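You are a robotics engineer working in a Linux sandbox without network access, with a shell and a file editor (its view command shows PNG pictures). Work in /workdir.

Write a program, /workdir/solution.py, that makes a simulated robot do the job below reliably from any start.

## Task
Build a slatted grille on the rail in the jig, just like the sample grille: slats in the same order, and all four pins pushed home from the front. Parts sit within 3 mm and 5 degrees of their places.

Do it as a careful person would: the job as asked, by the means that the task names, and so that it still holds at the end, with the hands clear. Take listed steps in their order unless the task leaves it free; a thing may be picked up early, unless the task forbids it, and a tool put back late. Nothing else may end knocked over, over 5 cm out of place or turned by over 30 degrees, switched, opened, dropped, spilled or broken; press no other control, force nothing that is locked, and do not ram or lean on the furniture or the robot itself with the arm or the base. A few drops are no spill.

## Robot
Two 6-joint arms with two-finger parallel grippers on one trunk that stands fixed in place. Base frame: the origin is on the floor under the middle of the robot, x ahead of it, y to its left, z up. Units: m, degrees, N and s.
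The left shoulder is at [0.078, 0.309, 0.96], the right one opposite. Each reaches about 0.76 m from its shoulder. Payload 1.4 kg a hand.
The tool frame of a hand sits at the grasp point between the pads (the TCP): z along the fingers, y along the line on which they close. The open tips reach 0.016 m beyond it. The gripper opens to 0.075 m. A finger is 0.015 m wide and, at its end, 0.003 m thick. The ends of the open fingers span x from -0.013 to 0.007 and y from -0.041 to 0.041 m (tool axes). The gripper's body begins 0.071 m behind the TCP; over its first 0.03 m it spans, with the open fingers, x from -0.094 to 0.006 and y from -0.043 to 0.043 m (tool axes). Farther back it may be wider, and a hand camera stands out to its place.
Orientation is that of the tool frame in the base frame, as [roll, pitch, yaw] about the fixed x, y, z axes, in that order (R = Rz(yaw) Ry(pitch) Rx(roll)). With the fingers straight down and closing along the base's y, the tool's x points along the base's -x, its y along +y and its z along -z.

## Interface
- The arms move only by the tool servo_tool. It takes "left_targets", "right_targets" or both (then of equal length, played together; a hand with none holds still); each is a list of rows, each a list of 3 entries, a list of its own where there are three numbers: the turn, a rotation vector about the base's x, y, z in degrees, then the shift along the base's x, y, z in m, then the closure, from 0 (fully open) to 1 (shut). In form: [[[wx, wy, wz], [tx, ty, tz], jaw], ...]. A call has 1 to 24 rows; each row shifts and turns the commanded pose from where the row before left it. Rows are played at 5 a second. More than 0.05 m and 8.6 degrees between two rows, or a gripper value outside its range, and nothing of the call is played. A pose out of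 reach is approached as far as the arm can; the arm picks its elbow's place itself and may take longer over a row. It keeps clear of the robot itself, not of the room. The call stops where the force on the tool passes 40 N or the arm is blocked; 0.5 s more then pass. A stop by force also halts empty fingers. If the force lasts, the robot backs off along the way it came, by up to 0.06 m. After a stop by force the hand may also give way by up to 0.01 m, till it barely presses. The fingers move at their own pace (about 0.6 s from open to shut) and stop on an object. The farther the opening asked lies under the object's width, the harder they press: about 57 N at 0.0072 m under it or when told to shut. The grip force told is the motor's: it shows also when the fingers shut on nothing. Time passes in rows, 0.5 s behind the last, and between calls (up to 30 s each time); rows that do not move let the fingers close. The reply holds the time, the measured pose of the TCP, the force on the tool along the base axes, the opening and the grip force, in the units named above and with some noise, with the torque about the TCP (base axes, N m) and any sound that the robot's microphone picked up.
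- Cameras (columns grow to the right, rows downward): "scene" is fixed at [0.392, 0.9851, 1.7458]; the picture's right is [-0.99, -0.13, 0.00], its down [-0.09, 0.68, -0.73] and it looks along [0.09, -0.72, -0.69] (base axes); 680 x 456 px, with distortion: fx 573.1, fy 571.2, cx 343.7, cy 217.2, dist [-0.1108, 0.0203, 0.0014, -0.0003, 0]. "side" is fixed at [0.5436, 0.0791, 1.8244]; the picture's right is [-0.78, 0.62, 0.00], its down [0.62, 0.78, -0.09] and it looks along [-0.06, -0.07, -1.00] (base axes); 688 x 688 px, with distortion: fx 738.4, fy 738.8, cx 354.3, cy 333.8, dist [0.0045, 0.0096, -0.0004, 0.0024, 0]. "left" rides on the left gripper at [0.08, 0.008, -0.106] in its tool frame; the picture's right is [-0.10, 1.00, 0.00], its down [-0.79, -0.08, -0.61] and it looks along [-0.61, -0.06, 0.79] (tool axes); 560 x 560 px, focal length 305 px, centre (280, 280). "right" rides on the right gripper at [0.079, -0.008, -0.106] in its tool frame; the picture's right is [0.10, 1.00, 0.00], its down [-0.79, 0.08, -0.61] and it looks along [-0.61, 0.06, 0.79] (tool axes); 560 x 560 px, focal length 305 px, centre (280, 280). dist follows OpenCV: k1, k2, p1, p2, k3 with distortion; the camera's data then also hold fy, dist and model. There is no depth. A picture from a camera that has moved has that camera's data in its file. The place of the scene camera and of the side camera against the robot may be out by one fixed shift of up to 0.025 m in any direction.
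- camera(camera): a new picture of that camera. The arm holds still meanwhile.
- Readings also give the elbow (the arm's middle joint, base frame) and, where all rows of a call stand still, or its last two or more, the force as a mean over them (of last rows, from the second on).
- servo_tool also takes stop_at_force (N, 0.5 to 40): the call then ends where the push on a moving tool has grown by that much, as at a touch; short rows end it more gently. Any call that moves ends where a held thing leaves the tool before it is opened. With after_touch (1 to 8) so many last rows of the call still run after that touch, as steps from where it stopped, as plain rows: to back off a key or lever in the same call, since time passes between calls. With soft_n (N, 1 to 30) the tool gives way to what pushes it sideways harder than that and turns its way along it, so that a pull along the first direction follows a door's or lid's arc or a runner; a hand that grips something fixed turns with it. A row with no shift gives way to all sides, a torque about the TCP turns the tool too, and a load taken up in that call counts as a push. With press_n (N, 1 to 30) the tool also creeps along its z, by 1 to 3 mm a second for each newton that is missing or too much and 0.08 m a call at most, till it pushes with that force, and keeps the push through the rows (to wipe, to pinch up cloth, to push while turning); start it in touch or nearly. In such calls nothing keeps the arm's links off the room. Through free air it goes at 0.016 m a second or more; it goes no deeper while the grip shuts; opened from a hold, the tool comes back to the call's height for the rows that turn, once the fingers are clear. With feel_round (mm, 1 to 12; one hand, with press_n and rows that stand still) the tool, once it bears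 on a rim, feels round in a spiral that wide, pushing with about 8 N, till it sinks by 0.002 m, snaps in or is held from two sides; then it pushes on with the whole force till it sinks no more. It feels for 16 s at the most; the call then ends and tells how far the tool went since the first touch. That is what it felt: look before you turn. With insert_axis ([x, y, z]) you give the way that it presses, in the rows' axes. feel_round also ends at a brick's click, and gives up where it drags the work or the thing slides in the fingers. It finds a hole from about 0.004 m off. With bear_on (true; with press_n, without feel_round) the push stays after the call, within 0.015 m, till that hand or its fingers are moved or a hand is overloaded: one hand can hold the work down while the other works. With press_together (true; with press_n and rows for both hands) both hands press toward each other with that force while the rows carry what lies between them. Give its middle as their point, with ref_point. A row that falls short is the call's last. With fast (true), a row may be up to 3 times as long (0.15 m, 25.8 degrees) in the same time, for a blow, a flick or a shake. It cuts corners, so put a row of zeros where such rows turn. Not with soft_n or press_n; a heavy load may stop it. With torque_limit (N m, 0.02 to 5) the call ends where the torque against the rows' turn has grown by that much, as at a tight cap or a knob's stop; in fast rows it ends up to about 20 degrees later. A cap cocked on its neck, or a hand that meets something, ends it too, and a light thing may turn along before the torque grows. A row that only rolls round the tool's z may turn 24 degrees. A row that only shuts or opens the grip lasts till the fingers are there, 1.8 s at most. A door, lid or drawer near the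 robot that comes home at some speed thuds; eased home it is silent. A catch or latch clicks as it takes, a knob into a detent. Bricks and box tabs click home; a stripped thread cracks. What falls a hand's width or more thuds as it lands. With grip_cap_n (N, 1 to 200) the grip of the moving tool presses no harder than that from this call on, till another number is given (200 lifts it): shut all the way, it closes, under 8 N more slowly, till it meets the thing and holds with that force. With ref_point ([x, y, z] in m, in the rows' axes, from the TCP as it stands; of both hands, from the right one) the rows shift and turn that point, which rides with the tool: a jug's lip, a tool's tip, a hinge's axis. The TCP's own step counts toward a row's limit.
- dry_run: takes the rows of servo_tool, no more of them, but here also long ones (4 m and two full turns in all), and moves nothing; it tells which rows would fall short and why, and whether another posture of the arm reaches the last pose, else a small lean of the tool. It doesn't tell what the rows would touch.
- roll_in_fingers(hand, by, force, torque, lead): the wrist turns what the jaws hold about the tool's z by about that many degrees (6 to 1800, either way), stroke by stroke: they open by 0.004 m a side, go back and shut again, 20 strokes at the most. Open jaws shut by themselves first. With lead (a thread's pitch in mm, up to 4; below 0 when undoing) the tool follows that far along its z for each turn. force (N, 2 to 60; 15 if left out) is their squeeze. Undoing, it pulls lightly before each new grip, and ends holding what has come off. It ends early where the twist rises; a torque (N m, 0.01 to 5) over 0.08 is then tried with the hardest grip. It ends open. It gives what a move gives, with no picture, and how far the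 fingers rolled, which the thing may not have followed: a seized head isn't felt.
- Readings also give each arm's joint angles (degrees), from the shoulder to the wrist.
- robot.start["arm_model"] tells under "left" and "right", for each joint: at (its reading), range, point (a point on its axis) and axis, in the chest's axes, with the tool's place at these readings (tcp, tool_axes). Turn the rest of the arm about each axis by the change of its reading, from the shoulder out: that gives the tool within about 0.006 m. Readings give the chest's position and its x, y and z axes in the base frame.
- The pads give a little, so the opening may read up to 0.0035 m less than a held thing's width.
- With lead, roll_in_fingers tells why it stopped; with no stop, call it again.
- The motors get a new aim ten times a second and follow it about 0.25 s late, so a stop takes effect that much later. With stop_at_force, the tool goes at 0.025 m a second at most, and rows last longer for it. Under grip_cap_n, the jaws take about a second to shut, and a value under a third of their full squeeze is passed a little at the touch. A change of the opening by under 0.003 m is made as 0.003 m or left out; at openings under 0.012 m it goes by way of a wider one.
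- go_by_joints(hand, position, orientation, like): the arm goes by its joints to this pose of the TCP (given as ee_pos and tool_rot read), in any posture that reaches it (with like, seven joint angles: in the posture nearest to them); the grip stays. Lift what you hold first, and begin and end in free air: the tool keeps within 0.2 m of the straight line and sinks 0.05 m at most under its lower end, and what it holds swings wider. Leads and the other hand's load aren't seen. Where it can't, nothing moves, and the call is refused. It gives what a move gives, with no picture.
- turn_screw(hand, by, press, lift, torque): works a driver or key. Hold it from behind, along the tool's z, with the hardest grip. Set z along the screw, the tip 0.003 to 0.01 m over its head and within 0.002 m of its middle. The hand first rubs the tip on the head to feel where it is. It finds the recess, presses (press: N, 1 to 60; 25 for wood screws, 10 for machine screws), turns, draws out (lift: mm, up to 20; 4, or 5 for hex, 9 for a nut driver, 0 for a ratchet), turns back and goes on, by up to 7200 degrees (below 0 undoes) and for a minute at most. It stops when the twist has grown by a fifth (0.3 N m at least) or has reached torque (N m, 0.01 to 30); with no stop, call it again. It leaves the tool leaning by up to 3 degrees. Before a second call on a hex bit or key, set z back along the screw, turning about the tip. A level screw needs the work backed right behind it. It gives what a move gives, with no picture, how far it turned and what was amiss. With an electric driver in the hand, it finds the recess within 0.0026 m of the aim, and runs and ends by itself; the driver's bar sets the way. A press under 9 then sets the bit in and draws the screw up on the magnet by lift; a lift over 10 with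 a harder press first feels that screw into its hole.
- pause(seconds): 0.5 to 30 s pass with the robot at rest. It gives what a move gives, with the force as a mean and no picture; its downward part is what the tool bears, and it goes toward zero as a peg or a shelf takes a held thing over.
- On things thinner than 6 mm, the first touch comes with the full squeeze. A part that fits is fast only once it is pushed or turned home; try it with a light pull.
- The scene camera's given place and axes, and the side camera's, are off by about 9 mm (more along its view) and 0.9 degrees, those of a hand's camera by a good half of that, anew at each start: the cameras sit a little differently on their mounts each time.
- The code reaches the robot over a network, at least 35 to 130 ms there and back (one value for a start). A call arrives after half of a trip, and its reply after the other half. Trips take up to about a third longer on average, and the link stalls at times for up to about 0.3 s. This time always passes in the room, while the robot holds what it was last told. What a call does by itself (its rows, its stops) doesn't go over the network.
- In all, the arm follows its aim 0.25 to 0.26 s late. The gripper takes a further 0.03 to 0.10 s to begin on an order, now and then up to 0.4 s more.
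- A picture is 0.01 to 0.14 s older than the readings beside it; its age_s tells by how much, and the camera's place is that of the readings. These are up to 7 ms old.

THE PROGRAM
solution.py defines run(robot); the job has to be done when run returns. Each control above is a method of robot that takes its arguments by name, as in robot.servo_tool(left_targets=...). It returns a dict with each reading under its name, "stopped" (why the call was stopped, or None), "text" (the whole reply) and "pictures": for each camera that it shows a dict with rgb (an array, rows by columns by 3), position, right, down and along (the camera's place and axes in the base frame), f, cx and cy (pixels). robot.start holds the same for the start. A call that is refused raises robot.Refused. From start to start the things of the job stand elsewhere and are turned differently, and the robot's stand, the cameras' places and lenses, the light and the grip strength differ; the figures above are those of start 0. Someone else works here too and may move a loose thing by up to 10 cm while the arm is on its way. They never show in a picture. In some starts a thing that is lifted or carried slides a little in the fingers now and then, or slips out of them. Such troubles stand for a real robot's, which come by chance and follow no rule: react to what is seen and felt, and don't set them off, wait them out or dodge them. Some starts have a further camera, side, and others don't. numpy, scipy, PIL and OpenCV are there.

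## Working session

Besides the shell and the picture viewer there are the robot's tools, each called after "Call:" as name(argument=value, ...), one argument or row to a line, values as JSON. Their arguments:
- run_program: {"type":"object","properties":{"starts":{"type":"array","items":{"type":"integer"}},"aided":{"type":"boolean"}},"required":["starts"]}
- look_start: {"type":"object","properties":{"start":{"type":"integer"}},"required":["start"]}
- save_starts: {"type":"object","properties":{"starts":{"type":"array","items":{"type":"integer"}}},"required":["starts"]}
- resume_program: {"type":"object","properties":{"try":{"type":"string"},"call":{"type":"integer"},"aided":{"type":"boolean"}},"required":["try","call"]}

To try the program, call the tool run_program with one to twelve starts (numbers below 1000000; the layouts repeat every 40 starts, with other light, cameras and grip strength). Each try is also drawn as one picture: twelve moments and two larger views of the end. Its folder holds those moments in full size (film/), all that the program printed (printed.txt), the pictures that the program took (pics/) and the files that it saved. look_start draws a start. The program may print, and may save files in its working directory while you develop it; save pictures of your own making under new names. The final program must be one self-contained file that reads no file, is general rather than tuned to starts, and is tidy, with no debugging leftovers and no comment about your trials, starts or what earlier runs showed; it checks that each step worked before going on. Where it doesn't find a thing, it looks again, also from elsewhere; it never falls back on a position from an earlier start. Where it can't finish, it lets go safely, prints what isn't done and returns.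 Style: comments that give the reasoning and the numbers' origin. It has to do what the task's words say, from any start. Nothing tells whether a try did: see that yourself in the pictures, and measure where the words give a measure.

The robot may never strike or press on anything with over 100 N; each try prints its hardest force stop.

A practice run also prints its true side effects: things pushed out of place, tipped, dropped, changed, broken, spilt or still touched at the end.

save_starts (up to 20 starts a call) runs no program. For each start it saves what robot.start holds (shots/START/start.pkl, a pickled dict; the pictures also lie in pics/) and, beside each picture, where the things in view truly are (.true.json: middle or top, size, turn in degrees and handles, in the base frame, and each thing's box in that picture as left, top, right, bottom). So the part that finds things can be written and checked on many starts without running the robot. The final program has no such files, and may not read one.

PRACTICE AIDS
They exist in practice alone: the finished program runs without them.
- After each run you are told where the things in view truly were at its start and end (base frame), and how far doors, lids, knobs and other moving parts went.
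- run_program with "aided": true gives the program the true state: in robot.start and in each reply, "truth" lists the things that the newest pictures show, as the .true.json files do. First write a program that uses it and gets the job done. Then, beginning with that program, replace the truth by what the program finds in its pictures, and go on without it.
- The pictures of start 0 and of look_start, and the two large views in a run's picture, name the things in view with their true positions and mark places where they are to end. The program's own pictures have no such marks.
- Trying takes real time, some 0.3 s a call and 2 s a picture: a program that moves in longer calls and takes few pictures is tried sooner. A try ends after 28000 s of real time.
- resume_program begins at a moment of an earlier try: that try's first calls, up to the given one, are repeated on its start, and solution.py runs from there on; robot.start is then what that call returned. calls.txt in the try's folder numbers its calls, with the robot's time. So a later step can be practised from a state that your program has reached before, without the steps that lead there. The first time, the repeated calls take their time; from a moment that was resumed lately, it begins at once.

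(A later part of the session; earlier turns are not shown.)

```bash
cd /workdir && ls && wc -l src/*.py dev/*.py exp/*.py
```

```text
build.py
dev
exp
lg
pics
py
runs
shots
solution.py
src
start0
    16 src/00_head.py
   101 src/10_geom.py
    97 src/20_shape.py
   111 src/25_parts.py
   241 src/30_arm.py
   206 src/40_vision.py
   224 src/50_belief.py
   159 src/55_find.py
    97 src/60_space.py
   279 src/70_cell.py
   170 src/75_survey.py
   286 src/80_grasp.py
   201 src/85_build.py
    26 dev/ba0.py
    54 dev/ba1.py
    59 dev/ba2.py
    59 dev/ba3.py
    25 dev/cal0.py
    39 dev/cal1.py
    32 dev/cal2.py
     6 dev/cls.py
     8 dev/ctl.py
    64 dev/dbg.py
    41 dev/dims.py
    49 dev/dry.py
     7 dev/ed.py
    55 dev/fit1.py
    10 dev/g1.py
    27 dev/g2.py
    16 dev/jerr.py
    48 dev/kin.py
    18 dev/kinerr.py
    28 dev/kinfit.py
    10 dev/lay.py
    35 dev/lib.py
    17 dev/mont.py
     7 dev/ov.py
    14 dev/q1.py
    10 dev/rect.py
     7 dev/rp1.py
    14 dev/rp2.py
    28 dev/stiff.py
    18 dev/summ.py
    20 dev/t1.py
    79 exp/base.py
    21 exp/e2.py
    21 exp/e3.py
     6 exp/s1.py
    28 exp/t2.py
    26 exp/t3.py
     9 exp/t4.py
    36 exp/t5.py
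    15 exp/t6.py
  3280 total
```

```bash
cd /workdir && cat src/00_head.py src/10_geom.py src/20_shape.py src/25_parts.py src/30_arm.py
```

```text
"""Builds the slatted grille on the rail in the jig."""
import copy
import functools
import itertools
import math

import cv2
import numpy as np
from scipy.linalg import block_diag
from scipy.spatial import ConvexHull
from scipy.spatial.transform import Rotation

MM = 0.001
DEG = np.pi / 180
X, Y, Z = np.eye(3)
BENCH = 0.74  # height of the bench top; the arms' calibration takes up a centimetre or two


# ----------------------------------------------------------------------------
# Poses: 4 x 4 matrices. A twist is (shift, rotation vector) in the pose's own axes.
# ----------------------------------------------------------------------------

def norm(v):
    return float(np.sqrt(np.dot(v, v)))


def unit(v):
    v = np.asarray(v, float)
    return v / np.maximum(np.linalg.norm(v, axis=-1, keepdims=True), 1e-12)


def skew(v):
    return np.array([[0, -v[2], v[1]], [v[2], 0, -v[0]], [-v[1], v[0], 0]])


def rot(vector):
    return cv2.Rodrigues(np.array(vector, float))[0]


def rotvec(matrix):
    sine = np.array([matrix[2, 1] - matrix[1, 2], matrix[0, 2] - matrix[2, 0],
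                     matrix[1, 0] - matrix[0, 1]]) / 2
    if np.trace(matrix) > 2.999:  # OpenCV rounds very small turns to zero
        return sine
    return cv2.Rodrigues(np.ascontiguousarray(matrix))[0].ravel()


def pose(position=(0, 0, 0), rotation=None):
    T = np.eye(4)
    T[:3, 3] = position
    if rotation is not None:
        T[:3, :3] = rotation
    return T


def poses(positions, vectors):
    """Many poses at once, from positions and rotation vectors."""
    positions, vectors = np.broadcast_arrays(positions, vectors)
    T = np.tile(np.eye(4), (len(positions), 1, 1))
    T[:, :3, 3], T[:, :3, :3] = positions, Rotation.from_rotvec(np.array(vectors)).as_matrix()
    return T


def spin(axis, degrees):
    return pose(rotation=rot(axis * degrees * DEG))


def from_axes(position, axes):
    """A pose from three axes that were rounded for printing."""
    return pose(position, Rotation.from_matrix(np.transpose(axes)).as_matrix())


def inv(T):
    return pose(-T[:3, 3] @ T[:3, :3], T[:3, :3].T)


def at(T, points):
    """Points given in the frame T, in the frame that T is given in."""
    return np.asarray(points, float) @ T[:3, :3].T + T[:3, 3]


def nudged(T, twist):
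    return T @ pose(twist[:3], rot(twist[3:]))


def twist_between(A, B):
    D = inv(A) @ B
    return np.r_[D[:3, 3], rotvec(D[:3, :3])]


def apart(A, B):
    """The distance between two poses; a turn counts by how far it moves a point 0.1 m away."""
    return norm(twist_between(A, B) * (1, 1, 1, 0.1, 0.1, 0.1))


def between(A, B, shares):
    """Poses on the straight way from A to B."""
    steps = np.outer(shares, twist_between(A, B))
    return A @ poses(steps[:, :3], steps[:, 3:])


def adjoint(T):
    """Takes a twist in the axes of T to the frame that T is given in."""
    A = np.zeros((6, 6))
    A[:3, :3] = A[3:, 3:] = T[:3, :3]
    A[:3, 3:] = skew(T[:3, 3]) @ T[:3, :3]
    return A


def shifted(T, shift):
    return pose(shift) @ T


def turned(T, vector, about=None):
    """T turned by a rotation vector (outer axes) about a point, by default its own origin."""
    about = T[:3, 3] if about is None else np.asarray(about, float)
    return pose(about, rot(vector)) @ pose(-about) @ T


# ----------------------------------------------------------------------------
# Shapes: convex solids, which hide and collide, and the edges that a camera sees
# ----------------------------------------------------------------------------

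ANY, BEECH, PINE, WHITE, WALNUT, BLUE, HOLE, ROBOT = range(8)


class Solid:
    """A convex solid: its corners, its face planes, and probes along its edges."""

    SPACING = 4 * MM  # less than the thinnest part, so that nothing slips between two probes

    def __init__(self, corners, material):
        self.corners, self.material = corners, material
        self.planes = np.unique(ConvexHull(corners).equations.round(7), axis=0)
        on = np.abs(corners @ self.planes[:, :3].T + self.planes[:, 3]) < 1e-6
        self.probes = np.vstack([
            np.linspace(corners[i], corners[j], int(norm(corners[i] - corners[j]) / self.SPACING) + 2)
            for i, j in itertools.combinations(range(len(corners)), 2) if (on[i] & on[j]).sum() > 1])

    def distance(self, points, T):
        """The least distance (erring low, negative inside) of points in the frame T."""
        planes = self.planes @ T
        return (planes[:, :3] @ points.T + planes[:, 3:]).max(0).min()


class Shape:
    """Built in millimetres, kept in metres."""

    STEP = 1.5 * MM  # edge samples: about 3 px apart at a hand camera's working distance

    def __init__(self):
        self.solids, self.screws = [], []
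        self.lines = []  # (start, end, two face normals, rounding, material, inner material)

    def hull(self, corners, material):
        self.solids.append(Solid(np.array(list(corners), float) * MM, material))
        return self

    def line(self, a, b, n1, n2, material, rounding=0.0, inner=-1):
        self.lines.append(np.r_[np.multiply(a, MM), np.multiply(b, MM), n1, n2, rounding * MM,
                                material, inner])

    def prism(self, outline, z, material, rounding):
        """An anticlockwise outline in x and y, drawn out along z."""
        low, high = (np.c_[outline, np.full(len(outline), h)] for h in z)
        side = unit(np.cross(np.roll(low, -1, 0) - low, Z))
        for i in range(len(low)):
            j = (i + 1) % len(low)
            self.line(low[i], low[j], side[i], -Z, material, rounding)
            self.line(high[i], high[j], side[i], Z, material, rounding)
            self.line(low[i], high[i], side[i], side[i - 1], material, rounding * (len(low) == 4))
        return self.hull(np.r_[low, high], material)

    def box(self, x, y, z, material, rounding=0.0):
        (x0, x1), (y0, y1), z = (sorted(v) if np.ndim(v) else (-v, v) for v in (x, y, z))
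        return self.prism([(x0, y0), (x1, y0), (x1, y1), (x0, y1)], z, material, rounding)

    def bulk(self, x, y, z, material):
        """A box whose edges are not looked for."""
        return self.hull(itertools.product(*(v if np.ndim(v) else (-v, v) for v in (x, y, z))), material)

    def rod(self, radius, z, material, rounding=0.0):
        return self.prism(ring(radius, 16), z, material, rounding)

    def patch(self, centre, u, v, outline, material, inner):
        """A hole or screw head in the face whose normal is u x v."""
        points = np.asarray(centre, float) + np.asarray(outline) @ np.array([u, v])
        face = np.cross(u, v)
        for a, b in zip(points, np.roll(points, -1, 0)):
            self.line(a, b, face, unit(np.cross(face, b - a)), material, 0, inner)
        return self

    def done(self):
        self.lines = np.array(self.lines).reshape(-1, 15)
        length = np.linalg.norm(self.lines[:, 3:6] - self.lines[:, :3], axis=1)
        count = np.maximum(1, (length / self.STEP).astype(int))
        self.line_of = np.repeat(np.arange(len(count)), count)
        self.rank = np.arange(count.sum()) - np.repeat(np.cumsum(count) - count, count)
        self.part = (self.rank + 0.5) / count[self.line_of]
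        self.rank -= count[self.line_of] // 2
        ends = self.lines[self.line_of]
        self.points = ends[:, :3] + self.part[:, None] * (ends[:, 3:6] - ends[:, :3])
        self.corners = np.vstack([solid.corners for solid in self.solids])
        return self


def ring(radius, sides):
    """A polygon whose sides' middles lie on the circle."""
    angle = np.arange(sides) * 2 * np.pi / sides
    return radius / np.cos(np.pi / sides) * np.c_[np.cos(angle), np.sin(angle)]


def oblong(u, v):
    return np.array([(-u, -v), (u, -v), (u, v), (-u, v)])


# ----------------------------------------------------------------------------
# The things of the job. Sizes (mm) were measured by fitting these shapes to pictures.
# Fixtures have their origin on the bench, x away from the robot. Slats, stiles and
# the rail have theirs in the middle: x through the grille, y along them.
# ----------------------------------------------------------------------------

RAIL_TOP = 80     # top of the bottom rail over the bench, in the jig and in the sample
SHOULDER = 89.5   # half a stile's length without its tenons
TENON = 22        # a tenon's length
JOINT_Y = 89      # mortises and pin holes, from a rail's middle
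HOLE_DEPTH = 11   # pin holes, from a rail's mortised face
STILE_Y = 87      # a stile's middle, from the grille's
SLAT_WIDTH = {BEECH: 20, WHITE: 13, WALNUT: 13}
SLAT_COUNT = {BEECH: 5, WHITE: 4, WALNUT: 2}
SLOTS = range(-95, 96, 38)            # a rack's slots along its x, their floor 8 mm up
SOCKETS = (-67.5, -22.5, 22.5, 67.5)  # the pin block's holes along its y


def add_rail(shape, back, face):
    """A rail between the heights of its plain back and its mortised face."""
    out = np.sign(face - back)
    shape.box(9, 100, (back, face), BEECH, 0.1)
    for end in (JOINT_Y, -JOINT_Y):
        shape.patch((0, end, face), X, out * Y, oblong(4.15, 7.1), BEECH, HOLE)
        for side in (1, -1):
            shape.patch((9 * side, end, face - out * HOLE_DEPTH), side * Y, Z, ring(2.9, 10), BEECH, HOLE)
    return shape


def add_screws(shape, places):
    for place in places:
        shape.patch(place, X, Y, ring(3.5, 8), PINE, BLUE).screws.append(np.multiply(place, MM))
    return shape


def jig_shape():
    shape = add_rail(Shape(), 40, RAIL_TOP).box(40, 125, (0, 40), PINE, 0.8)
    for side in (1, -1):
        shape.box(14, (side * 100.5, side * 122), (40, 140), PINE, 0.8)
        shape.box((side * 9.5, side * 30), 70, (40, 68), PINE, 0.8)
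    return add_screws(shape, itertools.product((28, -28), (112, -112), [40])).done()


def rack_shape(veiled):
    """Until the parts are surveyed, a veil over each seat hides what a part there would hide."""
    shape = Shape().box(112, 60, (0, 8), PINE, 0.8)
    walls = [-112] + [slot + half for slot in SLOTS for half in (-3.5, 3.5)] + [112]
    for ridge in zip(walls[::2], walls[1::2]):
        shape.box(ridge, 60, (8, 12), PINE, 0.8)
    for slot in SLOTS if veiled else ():
        shape.bulk((slot - 2, slot + 2), 81, (12, 26), ROBOT)
    return add_screws(shape, [(-106, 54, 12), (106, -54, 12)]).done()


def block_shape():
    return add_screws(Shape().box(18, 90, (0, 16), PINE, 0.8), [(-12, 84, 16), (12, -84, 16)]).done()


def sample_shape():
    low, high = RAIL_TOP, RAIL_TOP + 2 * SHOULDER
    shape = Shape().box(39.5, 110, (0, 39.5), PINE, 0.8).bulk(3, 80, (low, high), ANY)
    shape.box(9, 100, (40, low), BEECH).box(9, 100, (high, high + 32), BEECH)
    return shape.box(9, (74, 100), (low, high), BEECH).box(9, (-74, -100), (low, high), BEECH).done()


def stile_shape():
    """The groove is on the side of +z."""
    shape = Shape().box(9, SHOULDER, (-13, 5), BEECH, 0.1)
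    for end in (1, -1):
        shape.box((end * 3.9, end * 9), SHOULDER, (5, 13), BEECH, 0.1)
        shape.box(3.85, (end * SHOULDER, end * (SHOULDER + TENON)), (-9, 5), PINE, 0.8)
        for side in (1, -1):
            shape.patch((3.85 * side, end * (SHOULDER + HOLE_DEPTH), STILE_Y - JOINT_Y), side * Y, Z,
                        ring(3.3, 10), PINE, HOLE)
    return shape.done()


def pin_shape():
    """The origin is under the head, and the shaft points along -z."""
    return Shape().rod(6.5, (0, 9), WALNUT, 1.5).rod(3, (-17, 0), WALNUT).done()


class Kind:
    """A sort of thing: its shape, the turns that leave it the same, the ways it can lie, and
    a rough shape by which to spot it."""

    def __init__(self, name, shape, same, rests, rough=None):
        self.name, self.shape, self.same = name, shape, np.array(same)
        self.rests = [shifted(T, -Z * at(T, shape.corners)[:, 2].min()) for T in rests]
        self.rough = rough.done() if rough else shape
        self.half = self.rough.corners.max(0)


UPRIGHT, FLAT, UPSIDE_DOWN = spin(Y, 0), spin(Y, 90), spin(Y, 180)
END_FOR_END = [UPRIGHT, spin(Z, 180)]
JIG = Kind("jig", jig_shape(), END_FOR_END, [UPRIGHT],
           Shape().box(9, 100, (64, RAIL_TOP), BEECH).box(40, 125, (0, 40), PINE))
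RACK = Kind("rack", rack_shape(veiled=True), END_FOR_END, [UPRIGHT], Shape().box(112, 60, (0, 12), PINE))
BARE_RACK = rack_shape(veiled=False)
BLOCK = Kind("pin block", block_shape(), END_FOR_END, [UPRIGHT])
SAMPLE = Kind("sample grille", sample_shape(), END_FOR_END, [UPRIGHT],
              Shape().box(39.5, 110, (0, 40), PINE).box(9, 100, (40, 291), BEECH))
STILE = Kind("stile", stile_shape(), END_FOR_END, [FLAT, UPRIGHT], Shape().box(9, SHOULDER, 13, BEECH))
RAIL = Kind("top rail", add_rail(Shape(), 16, -16).done(), END_FOR_END, [UPRIGHT, FLAT])
# A fallen pin leans on its head's rim and its tip: 3.5 mm down over 17 mm is 11 degrees.
PIN = Kind("pin", pin_shape(), [spin(Z, a) for a in range(0, 360, 15)], [spin(Y, 79), UPSIDE_DOWN])
SLATS = {material: Kind(name + " slat", Shape().box(3, 81, SLAT_WIDTH[material] / 2, material, 0.85).done(),
                        END_FOR_END + [spin(X, 180), UPSIDE_DOWN], [FLAT, UPRIGHT])
         for material, name in ((BEECH, "beech"), (WHITE, "white"), (WALNUT, "walnut"))}


# ----------------------------------------------------------------------------
# The arms: their shapes, their kinematics, and how they differ from their readings
# ----------------------------------------------------------------------------

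TIP = np.array([(6.5, 0, 14.1), (-5.5, 0, 14.1)]) * MM  # the corners of a fingertip


def finger_shape(side):
    """A finger in the tool frame of the shut hand: a wedge with its flat back to the camera.
    The outline of that back, (y, z) below, was measured in the pictures of both hands."""
    outline = [(1.4, 14.1), (6.1, -14.3), (21.4, -50.8), (23.1, -62)]
    far = [-5.5, -31.5, -82, -97]
    shape = Shape()
    for (y0, z0), (y1, z1), x0, x1 in zip(outline, outline[1:], far, far[1:]):
        shape.hull([(x, side * w, z) for y, z, back in ((y0, z0, x0), (y1, z1, x1))
                    for x in (6.5, back) for w in (0, y)], ROBOT)
        if z1 > -60:
            shape.line((6.5, side * y0, z0), (6.5, side * y1, z1), X, side * Y, ROBOT)
    return shape.bulk((7, -96), (-side * 38, side * 24), (-62, -76), ROBOT).done()


def palm_shape():
    """The gripper's plate and motors, and the camera on its rod, in the tool frame."""
    shape = Shape().bulk((7, -96), 48, (-69, -98), ROBOT)
    return shape.hull([(x - 44, y, z) for x, y in ring(33, 8) for z in (-98, -200)], ROBOT).done()


FINGERS = {side: finger_shape(side) for side in (1, -1)}
PALM = palm_shape()
LENS = Shape().bulk((64, 106), 26, (-94, -138), ROBOT).bulk((-20, 70), 14, (-106, -126), ROBOT).done()
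WRIST = Shape().bulk((-35, 40), 44, 38, ROBOT).bulk((10, 108), 35, (25, 85), ROBOT).done()
FOREARM, UPPER_ARM = (Shape().hull([(x, y, z) for y, z in ring(46, 8) for x in (start, 285)], ROBOT).done()
                      for start in (-45, 30))
FULL_OPENING = 75 * MM


def chain(root, lengths, q):
    """The six link frames. Each link runs along its x; all angles zero is stretched out ahead.
    The joints turn about z (shoulder), three times y, z (wrist) and x (roll)."""
    frames, T = [], root
    for axis, length, angle in zip("zyyyzx", (0, *lengths, 0), q):
        c, s = math.cos(angle), math.sin(angle)
        if axis == "y":
            step = [[c, 0, s, length], [0, 1, 0, 0], [-s, 0, c, 0], [0, 0, 0, 1]]
        elif axis == "z":
            step = [[c, -s, 0, length], [s, c, 0, 0], [0, 0, 1, 0], [0, 0, 0, 1]]
        else:
            step = [[1, 0, 0, length], [0, c, -s, 0], [0, s, c, 0], [0, 0, 0, 1]]
        T = T @ np.array(step)
        frames.append(T)
    return frames


def unchain(root, lengths, last):
    """The angles that put the last link at the given pose(s). Within the joints' ranges there
    is one answer; out of reach, the elbow comes out straight."""
    T = inv(root) @ last
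    x, y, z = np.moveaxis(T[..., :3, 3], -1, 0)
    swing = np.arctan2(y, x)
    c, s = np.cos(swing)[..., None], np.sin(swing)[..., None]
    ahead, aside = c * T[..., 0, :3] + s * T[..., 1, :3], c * T[..., 1, :3] - s * T[..., 0, :3]
    pitch = np.arctan2(-T[..., 2, 0], ahead[..., 0])
    offset, upper, fore, wrist = lengths
    out, down = np.hypot(x, y) - offset - wrist * np.cos(pitch), -z - wrist * np.sin(pitch)
    elbow = np.arccos(np.clip((out ** 2 + down ** 2 - upper ** 2 - fore ** 2) / (2 * upper * fore), -1, 1))
    lift = np.arctan2(down, out) - np.arctan2(fore * np.sin(elbow), upper + fore * np.cos(elbow))
    return np.stack([swing, lift, elbow, pitch - lift - elbow, np.arcsin(np.clip(aside[..., 0], -1, 1)),
                     np.arctan2(-aside[..., 2], aside[..., 1])], -1)


class Arm:
    """Joint angles q are always those of the readings; poses are the true ones unless they are
    called read. The difference is a table of errors, which the pictures keep improving."""

    OFFSET, SAG, FLOP, WANDER, PLAY, ROOT, MOUNT, JITTER = range(8)
    # What to expect of each row before the first picture, from calibrations of these arms.
    SPREAD = np.array([
        np.array([.5, .8, .8, 2.5, 2.5, 2.5]) * DEG,      # each joint's zero
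        np.array([0, .015, .015, .1, .25, .3]) * DEG,     # its give per N m of gravity
        np.array([0, 0, 0, .05, .06, .06]) * DEG,         # its backlash, as gravity takes that up
        np.array([.03, .03, .03, .05, .05, .05]) * DEG,   # what is left, changing with the posture
        np.array([.13, .02, .02, .05, .05, .06]) * DEG,   # loose backlash, changing with any move
        np.r_[[6 * MM] * 3, [0.4 * DEG] * 3],             # where the arm is bolted on
        np.r_[4 * MM, 4 * MM, 7 * MM, [0.45 * DEG] * 3],  # the camera on its mount
        np.array([.25, .25, .25, 0, 0, .3]) * MM])        # each picture's own shift; last, the opening
    USUAL = np.zeros_like(SPREAD)
    USUAL[[SAG, FLOP, ROOT]] = np.array([[0, .042, .03, .38, .55, .2], [0, 0, 0, .13, .1, .08],
                                         [0, 0, 0, 0, -0.9, 0]]) * DEG
    SURPRISE = np.array([.4, .4, .4, .8, .8, .8]) * DEG  # what is left at the worst
    EASY = np.array([0, -50, 80, 20, 0, 0]) * DEG       # the middle of the working postures
    STIFFNESS = np.array([80, 80, 80, 10, 10, 10])      # N m per radian, from the force readings
    LEVERS = np.array([0.6, 0.6, 0.45, 0.25, 0.2, 0.13])  # most that the hand moves per radian, m

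    def __init__(self, name, start, belief):
        self.name, self.side = name, 1 if name == "left" else -1
        model = start["arm_model"][name]
        used = np.any(model["axis"], axis=1)
        axes, points = np.array(model["axis"])[used], np.add(model["point"], start["chest position"])[used]
        tool = from_axes(np.add(model["tcp"], start["chest position"]), model["tool_axes"])
        wrist = points[4] + axes[4] * np.dot(points[5] - points[4], axes[4])
        self.root = pose([*points[0, :2], points[1, 2]])
        self.lengths = np.linalg.norm(np.diff([self.root[:3, 3], *points[1:4], wrist], axis=0), axis=1)
        self.flange = spin(Y, 90) @ pose(-at(inv(tool), wrist))
        self.q = self.angles(tool)
        signs = np.sign(np.sum(self.axes(chain(self.root, self.lengths, self.q)) * axes, 1))
        travel = (np.array(model["range"]) - np.array(model["at"])[:, None])[used] * DEG
        self.low, self.high = np.sort(self.q[:, None] + signs[:, None] * travel).T
        self.low[2] = 0  # the elbow is never bent backward
        self.parked = np.array([self.side * 15, -115, 95, 75, 0, 0]) * DEG  # drawn back, high and aside
        self.command = self.read_pose(start)
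        self.mount = inv(self.command) @ camera_pose(start["pictures"][name])
        self.width = self.opening = start[name + "_gripper_width"]
        self.held, self.sighted = None, False
        # How far the joints settle from their commands here, and how far those lie beyond, to push.
        self.droop = self.lean = np.zeros(6)
        self.state = self.USUAL.copy()
        self.belief = belief
        self.index = belief.add(self, self.SPREAD.ravel()).reshape(self.SPREAD.shape)

    def read_pose(self, reply):
        turn = Rotation.from_euler("xyz", reply[self.name + "_tool_rot"], degrees=True)
        return pose(reply[self.name + "_ee_pos"], turn.as_matrix())

    def angles(self, read):
        return unchain(self.root, self.lengths, read @ inv(self.flange))

    def as_read(self, q):
        return chain(self.root, self.lengths, q)[-1] @ self.flange

    @staticmethod
    def axes(frames):
        return np.array([T[:3, column] for T, column in zip(frames, (2, 1, 1, 1, 2, 0))])

    def factors(self, q):
        """What each row of joint errors is multiplied by. The gravity torques are those of
        links of 1.2 and 1 kg and a wrist and hand of 1.5 kg; only their proportions matter."""
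        _, lift, elbow, bend, yaw, roll = np.moveaxis(q, -1, 0)
        pitch = lift + elbow + bend
        factors = np.ones(q.shape[:-1] + (5, 6))
        torque = factors[..., self.SAG, :]
        torque[..., 5] = 0.06 * (np.cos(pitch) * np.sin(roll) - np.sin(pitch) * np.sin(yaw) * np.cos(roll))
        torque[..., 4] = -0.5 * np.sin(pitch) * np.sin(yaw)
        torque[..., 3] = np.cos(pitch) * (1.07 + 0.5 * np.cos(yaw)) + 0.23 * np.sin(pitch)
        torque[..., 2] = torque[..., 3] + 5.1 * np.cos(lift + elbow)
        torque[..., 1] = torque[..., 2] + 8.2 * np.cos(lift)
        factors[..., self.FLOP, :] = np.tanh(torque / 0.1)
        return factors

    def error(self, q):
        return np.sum(self.factors(q) * self.state[:5], -2)

    def build(self):
        return nudged(self.root, self.state[self.ROOT]), self.lengths

    def frames(self, q):
        return chain(*self.build(), q + self.error(q))

    def place(self, q=None):
        """The tool's true pose."""
        return self.frames(self.q if q is None else q)[-1] @ self.flange

    def aim(self):
        """The true pose that the tool was last sent to."""
        return self.place(self.angles(self.command) + self.droop - self.lean)

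    def leaning(self, point, force):
        """How far the commands must lie beyond the joints for a force at a point."""
        frames = self.frames(self.q)
        levers = point - np.array(frames)[:, :3, 3]
        return np.sum(self.axes(frames) * np.cross(levers, force), 1) / self.STIFFNESS

    def solve(self, tool):
        """The angles for true pose(s) of the tool; see room() for whether they can be reached."""
        q = true = unchain(*self.build(), tool @ inv(self.flange))
        for _ in range(3):
            q = true - self.error(q)
        return q

    def room(self, q):
        """The least angle left to a joint's end, by the readings or in truth."""
        true = q + self.error(q)
        return np.minimum(np.minimum(q, true) - self.low, self.high - np.maximum(q, true)).min(-1)

    def lens(self):
        """The camera's true pose in the tool frame."""
        return nudged(self.mount, self.state[self.MOUNT]) @ pose(self.state[self.JITTER, :3])

    def derivative(self, size):
        """The tool's twist by each unknown of the belief."""
        frames = self.frames(self.q)
        back = inv(frames[-1] @ self.flange)
        frames = [back @ T for T in frames]
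        axes = self.axes(frames)
        joints = np.c_[np.cross([T[:3, 3] for T in frames], axes), axes].T
        own = np.zeros((6,) + self.state.shape)
        own[:, :5] = joints[:, None] * self.factors(self.q)
        own[:, self.ROOT] = adjoint(back @ self.build()[0])
        full = np.zeros((6, size))
        full[:, self.index] = own
        return full

    corrected = staticmethod(np.add)

    def take(self, reply):
        self.moved_to(self.read_pose(reply))
        self.width, self.force = reply[self.name + "_gripper_width"], np.array(reply[self.name + "_wrist_force"])

    def moved_to(self, read):
        """Takes a new reading. What the error table doesn't model fades with the way gone."""
        q = self.angles(read)
        way = np.abs(q - self.q).max() / DEG
        for row, keep in ((self.WANDER, np.exp(-way / 40)), (self.PLAY, np.exp(-way)), (self.JITTER, 0)):
            self.state[row] *= keep
            self.belief.loosen(self.index[row], np.diag((1 - keep ** 2) * self.SPREAD[row] ** 2), keep)
        self.q = q

    def shapes(self, q, width):
        """From the fingers back to the upper arm."""
        frames = self.frames(q)
        return hand_shapes(frames[-1] @ self.flange, width) \
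            + [(WRIST, frames[3]), (FOREARM, frames[2]), (UPPER_ARM, frames[1])]

    def clearance(self, space, q, enough, width=None):
        """The arm's least gap to a space and to its own upper arm. Without a width for the
        fingers, the hand is taken as it is, with what it holds."""
        *shapes, (_, upper) = self.shapes(q, self.width if width is None else width)
        tool = shapes[2][1]
        if width is None and self.held:
            shapes.append((self.held.shape, tool @ self.held.state))
        return space.clearance(shapes, min(enough, UPPER_ARM.solids[0].distance(LENS.corners, inv(upper) @ tool)))


def hand_shapes(tool, width):
    return [(FINGERS[side], tool @ pose(Y * side * width / 2)) for side in (1, -1)] \
        + [(PALM, tool), (LENS, tool)]


def camera_pose(data):
    return from_axes(data["position"], [data["right"], data["down"], data["along"]])
```

```bash
cd /workdir && cat src/40_vision.py src/50_belief.py
```

```text
# ----------------------------------------------------------------------------
# Pictures: where a shape's edges should be, and where the picture has them
# ----------------------------------------------------------------------------

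def ramp(value, zero, one):
    return np.clip((value - zero) / (one - zero), 0, 1)


class Pinhole:
    f, centre = 1.0, np.zeros(2)

    def project(self, points):
        return points[..., :2] / np.maximum(points[..., 2:], 1e-4) * self.f + self.centre

    def rays(self, pixels):
        return np.c_[(pixels - self.centre) / self.f, np.ones(len(pixels))]


class Picture(Pinhole):
    """A hand camera's picture, with how well each pixel suits each material."""

    def __init__(self, data):
        self.f = data["f"]
        self.centre = np.array([data["cx"], data["cy"]]) - 0.5  # pixel centres at whole numbers
        raw = np.asarray(data["rgb"], np.float32)
        self.size = np.array(raw.shape[1::-1])
        self.rgb = cv2.GaussianBlur(raw, (0, 0), 0.6)
        self.soft = cv2.GaussianBlur(raw, (0, 0), 1.0)
        self.suits = self.classify(self.soft)

    @staticmethod
    def classify(rgb):
        """Ratios of the channels hardly change with the light. In the plane of log(R/G) and
        log(G/B), beech and walnut lie at about 35 degrees and the fixtures' pine at 65."""
        light = rgb.max(-1)
        some = rgb[::6, ::6].reshape(-1, 3) + 4
        tint = some / some[:, 1:2]
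        greys = tint[np.argsort(np.ptp(tint, axis=1))[:len(tint) // 2]]  # hand, bench and floor
        rgb = rgb / np.median(greys, 0)
        r, g, b = np.moveaxis(np.log(rgb + 4), -1, 0)
        hue = np.degrees(np.arctan2(g - b, r - g))
        chroma = np.hypot(g - b, r - g)
        # Bright faces go pale, and at last white.
        wood = np.max([ramp(chroma, 0.18, 0.33), ramp(rgb[..., 0] - rgb[..., 2], 22, 42),
                       ramp(light, 225, 250) * ramp(r - b, 0.02, 0.1)], 0)
        red = wood * ramp(hue, 0, 15) * ramp(hue, 56, 46)
        around = cv2.medianBlur(light.astype(np.uint8), 51) + 1.0
        suits = np.ones((8,) + hue.shape, np.float32)
        suits[BEECH] = np.maximum(red, wood * ramp(light, 245, 254)) * ramp(light, 25, 60)
        suits[PINE] = wood * ramp(hue, 44, 54) * ramp(hue, 105, 90)
        suits[WHITE] = ramp(chroma, 0.3, 0.17) * ramp(rgb[..., 0] - rgb[..., 2], 42, 22) \
            * (ramp(light, 45, 90) + ramp(light / around, 1.05, 1.35)) / 2
        suits[WALNUT] = ramp(r - b, 0.08, 0.3) * ramp(hue, 60, 48) * ramp(light, 240, 170)
        suits[BLUE] = ramp(b - r, 0.0, 0.25)
        suits[ROBOT] = ramp(chroma, 0.45, 0.25)
        return suits

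    def holds(self, pixels, margin=0):
        return np.all((pixels >= margin) & (pixels <= self.size - 1 - margin), axis=-1)

    def suit(self, material, pixels):
        u, v = np.moveaxis(np.clip(np.rint(pixels), 0, self.size - 1).astype(int), -1, 0)
        return self.suits[material, v, u]


def cast(picture, scene, pixels):
    """Depth, material, face normal and number of the nearest shape behind each pixel.
    The scene is a list of (shape, pose in the camera's frame)."""
    rays = picture.rays(pixels)
    depth = np.full(len(rays), np.inf)
    material, owner = np.zeros(len(rays), int), np.full(len(rays), -1)
    normal = np.zeros((len(rays), 3))
    u, v = pixels.T

    def within(points, among):
        if points[:, 2].max() < 0.01:
            return among[:0]
        if points[:, 2].min() < 0.01:
            return among
        seen = picture.project(points)
        (u0, v0), (u1, v1) = seen.min(0), seen.max(0)
        return among[(u[among] >= u0) & (u[among] <= u1) & (v[among] >= v0) & (v[among] <= v1)]

    for number, (shape, T) in enumerate(scene):
        near = within(at(T, shape.corners), np.arange(len(rays)))
        for solid in shape.solids if len(near) else ():
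            i = within(at(T, solid.corners), near)
            if not len(i):
                continue
            faces = solid.planes[:, :3] @ T[:3, :3].T
            slope = rays[i] @ faces.T
            reach = (faces @ T[:3, 3] - solid.planes[:, 3]) / np.where(slope == 0, 1e-12, slope)
            enter = np.where(slope < 0, reach, -np.inf)
            face, first = enter.argmax(1), enter.max(1)
            hit = (first < np.where(slope >= 0, reach, np.inf).min(1)) & (first > 0) & (first < depth[i])
            i = i[hit]
            depth[i], normal[i] = first[hit], faces[face[hit]]
            material[i], owner[i] = solid.material, number
    return depth, material, normal, owner


class Edges:
    """Samples along those edges of a scene that the camera should see."""

    SPACING = 4.0  # px between samples, about the width of the strip that each one averages
    PEAKS = 4      # colour steps kept for each sample

    def __init__(self, picture, scene, wanted):
        self.picture = picture
        parts = [self.sample(number, *scene[number]) for number in wanted]
        (self.owner, self.index, self.line, self.local, place, self.pixel, self.across, lines,
         inward) = map(np.concatenate, zip(*parts))
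        own, inner = lines[:, 13].astype(int), lines[:, 14].astype(int)
        offsets = (0, -1.5, 1.5, -4, 4)
        depth, stuff, normal, _ = (a.reshape((5, -1) + a.shape[1:]) for a in cast(
            picture, scene, np.vstack([self.pixel + k * self.across for k in offsets])))
        open_view = depth[0] > place[:, 2] - 2 * MM
        beside_robot = ((stuff == ROBOT) & (depth < place[:, 2])).any(0) & (own != ROBOT)
        self.sides = stuff[1:3].T.copy()
        patch = inner >= 0
        self.sides[patch] = np.where(inward[:, None], np.c_[own, inner], np.c_[inner, own])[patch]
        self.crease = self.sides[:, 0] == self.sides[:, 1]
        flush = self.crease & (np.sum(normal[1] * normal[2], 1) > 0.8)
        self.keep(open_view & ~flush & ~beside_robot & (self.sides == own[:, None]).any(1))

    def keep(self, mask):
        for name, value in vars(self).items():
            if isinstance(value, np.ndarray):
                setattr(self, name, value[mask])

    def sample(self, number, shape, T):
        picture, eye = self.picture, inv(T)[:3, 3]
        place = at(T, shape.points)
        i = np.flatnonzero((place[:, 2] > 0.03) & picture.holds(picture.project(place), 3))
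        lines = shape.lines[shape.line_of[i]]
        way = unit(lines[:, 3:6] - lines[:, :3])
        along = picture.project(place[i] + way @ T[:3, :3].T * shape.STEP) - picture.project(place[i])
        stride = np.clip(np.rint(self.SPACING / (np.linalg.norm(along, axis=1) + 1e-6)), 1, 999)
        sight = unit(eye - shape.points[i])
        face1, face2 = np.sum(sight * lines[:, 6:9], 1), np.sum(sight * lines[:, 9:12], 1)
        facing = np.where(lines[:, 14] >= 0, face1 > 0.3, np.maximum(face1, face2) > 0)
        use = facing & (shape.rank[i] % stride == 0)
        i, lines, way, along, sight, face1, face2 = (
            a[use] for a in (i, lines, way, along, sight, face1, face2))
        # A rounded edge shows a little inside the sharp corner: as an outline where the line
        # of sight grazes the rounding, as a crease at the rounding's middle.
        corner = lines[:, 6:9] + lines[:, 9:12]
        graze = unit(np.cross(sight, way))
        graze *= np.sign(np.sum(graze * corner, 1))[:, None]
        outline = (np.minimum(face1, face2) < 0)[:, None]
        local = shape.points[i] + lines[:, 12:13] * (np.where(outline, graze, unit(corner)) - corner)
        place = at(T, local)
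        pixel = picture.project(place)
        across = unit(along[:, ::-1] * (1, -1))
        inward = np.sum((picture.project(at(T, local + MM * lines[:, 9:12])) - pixel) * across, 1) > 0
        return (np.full(len(i), number), i, number * 1000 + shape.line_of[i], local, place, pixel,
                across, lines, inward)

    def search(self, reach):
        """Finds the colour steps within reach (px) across each sample. Sets their distances
        from the sample and how much each looks like the edge that is looked for (0 to 1)."""
        picture = self.picture
        reach = np.broadcast_to(reach, len(self.pixel))
        half = int(np.ceil(reach.max(initial=1))) + 3
        steps = np.arange(-half, half + 0.1, 0.5)
        spots = self.pixel[:, None] + steps[:, None] * self.across[:, None]
        if not len(spots):
            self.found = self.merit = np.zeros((0, self.PEAKS))
            return self
        along = (self.across[:, ::-1] * (1, -1))[:, None]
        strip = np.mean([cv2.remap(picture.rgb, (spots + k * along).astype(np.float32), None,
                                   cv2.INTER_LINEAR, borderMode=cv2.BORDER_REPLICATE)
                         for k in (-1.2, 0, 1.2)], 0)
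        change = np.linalg.norm(np.roll(strip, -2, 1) - np.roll(strip, 2, 1), axis=2)
        before, after = np.roll(change, 1, 1), np.roll(change, -1, 1)
        contrast = change / (np.linalg.norm(strip, axis=2) + 40)
        suit = (0.2 + 0.8 * picture.suit(self.sides[:, :1], np.roll(spots, 4, 1))) \
            * (0.2 + 0.8 * picture.suit(self.sides[:, 1:], np.roll(spots, -4, 1)))
        peak = (change > before) & (change >= after) & (np.abs(steps) <= reach[:, None])
        merit = peak * picture.holds(spots, 2) * suit * np.sqrt(ramp(contrast, 0.035, 0.3))
        best = np.argsort(-merit, 1)[:, :self.PEAKS]
        middle = steps + 0.25 * (after - before) / np.maximum(2 * change - before - after, 1e-6)
        self.found, self.merit = (np.take_along_axis(a, best, 1) for a in (middle, merit))
        return self

    def moved(self, scene):
        """How far each sample has moved across its edge with the scene's present poses (px),
        and the derivative of that by a twist of the camera."""
        place = np.empty_like(self.local)
        for number in np.unique(self.owner):
            mine = self.owner == number
            place[mine] = at(scene[number][1], self.local[mine])
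        offset = np.sum((self.picture.project(place) - self.pixel) * self.across, 1)
        depth = np.maximum(place[:, 2:], 0.01)
        pull = np.c_[self.across, -np.sum(self.across * place[:, :2] / depth, 1)] * self.picture.f / depth
        return offset, -np.c_[pull, np.cross(place, pull)]

    def match(self, offset, spread):
        """Each sample's distance to its likeliest colour step, and the trust in that pairing."""
        gap = self.found - offset[:, None]
        odds = self.merit * np.exp(-0.5 * (gap / np.reshape(spread, (-1, 1))) ** 2)
        best = odds.argmax(1)[:, None]
        gap, top = (np.take_along_axis(a, best, 1)[:, 0] for a in (gap, odds))
        return gap, top / (odds.sum(1) + 0.15)


# ----------------------------------------------------------------------------
# One Kalman filter holds the arms' errors and the poses of all things
# ----------------------------------------------------------------------------

class Belief:
    """The joint covariance of the states of its members, arms and bodies."""

    def __init__(self):
        self.members, self.cov = [], np.zeros((0, 0))

    def add(self, member, spread):
        self.members.append(member)
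        self.cov = block_diag(self.cov, np.diag(np.square(spread)))
        return np.arange(len(self.cov) - len(spread), len(self.cov))

    def loosen(self, index, cov, keep=1.0):
        """Keeps that share of the old error, and adds a new one."""
        self.cov[index] *= keep
        self.cov[:, index] *= keep
        self.cov[np.ix_(index, index)] += cov


def doubt(mm, degrees, axes=None):
    """A pose's covariance in its own axes, from spreads along and about the given axes."""
    cov = np.diag(np.r_[np.ones(3) * mm * MM, np.ones(3) * degrees * DEG] ** 2)
    return cov if axes is None else adjoint(axes) @ cov @ adjoint(axes).T


def level(T):
    """The bench's axes, in the frame T."""
    return pose(rotation=T[:3, :3].T)


class Body:
    """A thing. Its state is its pose on what carries it: a fixture, a hand or the bench."""

    def __init__(self, kind, belief):
        self.kind, self.shape, self.belief = kind, kind.shape, belief
        self.index = belief.add(self, np.zeros(6))
        self.state, self.parent = np.eye(4), None
        self.known = self.built = False

    def put(self, T, cov, parent=None):
        self.state = inv(parent.place()) @ T if parent else T
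        self.parent, self.known = parent, True
        self.belief.loosen(self.index, cov, keep=0)
        return self

    def loosen(self, cov):
        self.belief.loosen(self.index, cov)

    def rename(self, same):
        """Turns the body's frame in a way that leaves its shape as it is."""
        self.state = self.state @ same
        cov, turn = self.belief.cov, adjoint(inv(same))
        cov[self.index] = turn @ cov[self.index]
        cov[:, self.index] = cov[:, self.index] @ turn.T

    def place(self):
        return self.parent.place() @ self.state if self.parent else self.state

    def derivative(self, size):
        full = np.zeros((6, size))
        full[:, self.index] = np.eye(6)
        return full + adjoint(inv(self.state)) @ self.parent.derivative(size) if self.parent else full

    corrected = staticmethod(nudged)


class Finger:
    """Seen by the hand's own camera, the fingers tell how that sits on its mount."""

    def __init__(self, arm, side):
        self.arm, self.shape, self.way = arm, FINGERS[side], Y * side / 2

    def on_tool(self):
        return pose(self.way * (self.arm.width + self.arm.state[-1, -1]))

    def place(self):
        return self.arm.place() @ self.on_tool()

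    def derivative(self, size):
        full = adjoint(inv(self.on_tool())) @ self.arm.derivative(size)
        full[:3, self.arm.index[-1, -1]] = self.way
        return full


class Shot(Picture):
    """A picture with its camera's pose, which follows the arm's state until it is frozen."""

    def __init__(self, data, arm):
        super().__init__(data)
        self.arm, self.frozen = arm, None
        self.scenery = []  # what hides things, in the camera's frame

    def place(self):
        return self.arm.place() @ self.arm.lens() if self.frozen is None else self.frozen

    def derivative(self, size):
        if self.frozen is not None:
            return np.zeros((6, size))
        full = adjoint(inv(self.arm.lens())) @ self.arm.derivative(size)
        full[:, self.arm.index[Arm.MOUNT]] = np.eye(6)
        full[:3, self.arm.index[Arm.JITTER, :3]] = np.eye(3)
        return full

    def scene(self, things):
        back = inv(self.place())
        return [(thing.shape, back @ thing.place()) for thing in things] + self.scenery


class Fit:
    """Moves a belief's members until the edges of the given things lie on those in the shots.
    Pairings are loose at first and tighten to a pixel. Then either keep() or undo()."""

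    ROUNDS = ((12, 9, 7, 5), (4, 3, 2.2), (1.6, 1.2, 1, 1))  # px
    NOISE = 0.8  # px, the scatter of single samples

    def __init__(self, belief, shots, things, guesses=(), rounds=ROUNDS):
        self.belief, self.things = belief, things
        self.prior = [member.state for member in belief.members]
        self.size = len(belief.cov)
        self.change, self.information = np.zeros(self.size), np.zeros_like(belief.cov)
        for _ in range(3 if guesses else 0):
            self.start_from(shots[0], guesses)
        widest = np.inf
        for spreads in rounds:
            if widest > spreads[-1] or spreads is rounds[-1]:
                edges = [self.sample(shot, spreads[0]) for shot in shots]
                widest = max(found.spread.max(initial=1) for found in edges)
                for spread in spreads:
                    if spread <= max(widest, spreads[-1]):
                        self.step(shots, edges, spread)
        self.judge(shots, edges)

    def links(self, shot):
        """For each thing, the camera's twist against it by each unknown."""
        camera = shot.derivative(self.size)
        return [camera - adjoint(T) @ thing.derivative(self.size)
                for thing, (_, T) in zip(self.things, shot.scene(self.things))]

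    def solve(self, terms):
        """Terms are (link, information, pull) of the camera's twist against a thing."""
        self.information = sum(link.T @ weight @ link for link, weight, _ in terms)
        pull = sum(link.T @ pull for link, _, pull in terms) + self.information @ self.change
        cov = self.belief.cov
        self.apply(cov @ np.linalg.solve(np.eye(self.size) + self.information @ cov, pull))

    def apply(self, change):
        self.change = change
        for member, state in zip(self.belief.members, self.prior):
            member.state = member.corrected(state, change[member.index])

    def start_from(self, shot, guesses):
        """Guesses are rough poses of things in the camera's frame; they only set the start."""
        terms = []
        for thing, link, (_, T) in zip(self.things, self.links(shot), shot.scene(self.things)):
            if thing in guesses:
                weight = np.linalg.inv(doubt(2, 1, T))
                terms.append((link, weight, -weight @ adjoint(T) @ twist_between(T, guesses[thing])))
        self.solve(terms)

    def sample(self, shot, most):
        scene = shot.scene(self.things)
        edges = Edges(shot, scene, range(len(self.things)))
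        slope = edges.moved(scene)[1]
        cov = np.array([link @ self.belief.cov @ link.T for link in self.links(shot)])
        edges.spread = np.sqrt(1 + np.einsum("ni,nij,nj->n", slope, cov[edges.owner], slope))
        # The samples of one edge share its errors, so a long edge counts as a few samples only.
        _, line, count = np.unique(edges.line, return_inverse=True, return_counts=True)
        edges.share = 1 / (1 + count[line] / 4)
        return edges.search(2.5 * np.minimum(edges.spread, most) + 1)

    def step(self, shots, all_edges, most):
        terms = []
        for shot, edges in zip(shots, all_edges):
            spread = np.minimum(edges.spread, most)
            offset, slope = edges.moved(shot.scene(self.things))
            gap, trust = edges.match(offset, spread)
            weighted = slope.T * trust * edges.share / (self.NOISE * spread) ** 2
            for number, link in enumerate(self.links(shot)):
                mine = edges.owner == number
                terms.append((link, weighted[:, mine] @ slope[mine], weighted[:, mine] @ gap[mine]))
        self.solve(terms)

    def judge(self, shots, all_edges):
        """Sets how much of each thing's edges was in view, and the share of that which was found,
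        also for its two ends and its middle apart. Creases between faces of one colour often
        don't show, so they count less."""
        seen, found = np.zeros((2, len(self.things), 3))
        half = np.array([np.abs(thing.shape.solids[0].corners[:, 1]).max() for thing in self.things])
        for shot, edges in zip(shots, all_edges):
            offset = edges.moved(shot.scene(self.things))[0]
            trust = edges.match(offset, 1.0)[1]
            weight = np.sqrt(edges.share) * np.where(edges.crease, 0.3, 1)
            zone = edges.owner, np.digitize(edges.local[:, 1] / half[edges.owner], (-0.93, 0.93))
            np.add.at(seen, zone, weight)
            np.add.at(found, zone, weight * ramp(trust, 0.2, 0.55))
            shot.debug = (edges, offset, None, trust)  #DBG
        self.seen = dict(zip(self.things, seen.sum(1)))
        self.agreement = dict(zip(self.things, found.sum(1) / (seen.sum(1) + 1e-9)))
        self.weakest = dict(zip(self.things, (found / (seen + 0.5)).min(1)))

    def overall(self, things):
        return sum(self.agreement[thing] * self.seen[thing] for thing in things) \
            / (sum(self.seen[thing] for thing in things) + 1e-9)

    def keep(self):
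        cov = self.belief.cov
        cov = np.linalg.solve(np.eye(self.size) + cov @ self.information, cov)
        self.belief.cov = (cov + cov.T) / 2

    def undo(self):
        self.apply(np.zeros(self.size))


def polish(shots, kind, T, cov):
    """Fits one thing alone to frozen shots. Gives its pose, its agreement (marked down where
    little of it is in view), and the agreement of its weakest end."""
    body = Body(kind, Belief()).put(T, cov)
    fit = Fit(body.belief, shots, [body], rounds=((7, 5, 4), (3, 2.5, 2), (1.6, 1.2, 1)))
    return body.place(), fit.agreement[body] * fit.seen[body] / (fit.seen[body] + 1.5), fit.weakest[body]
```

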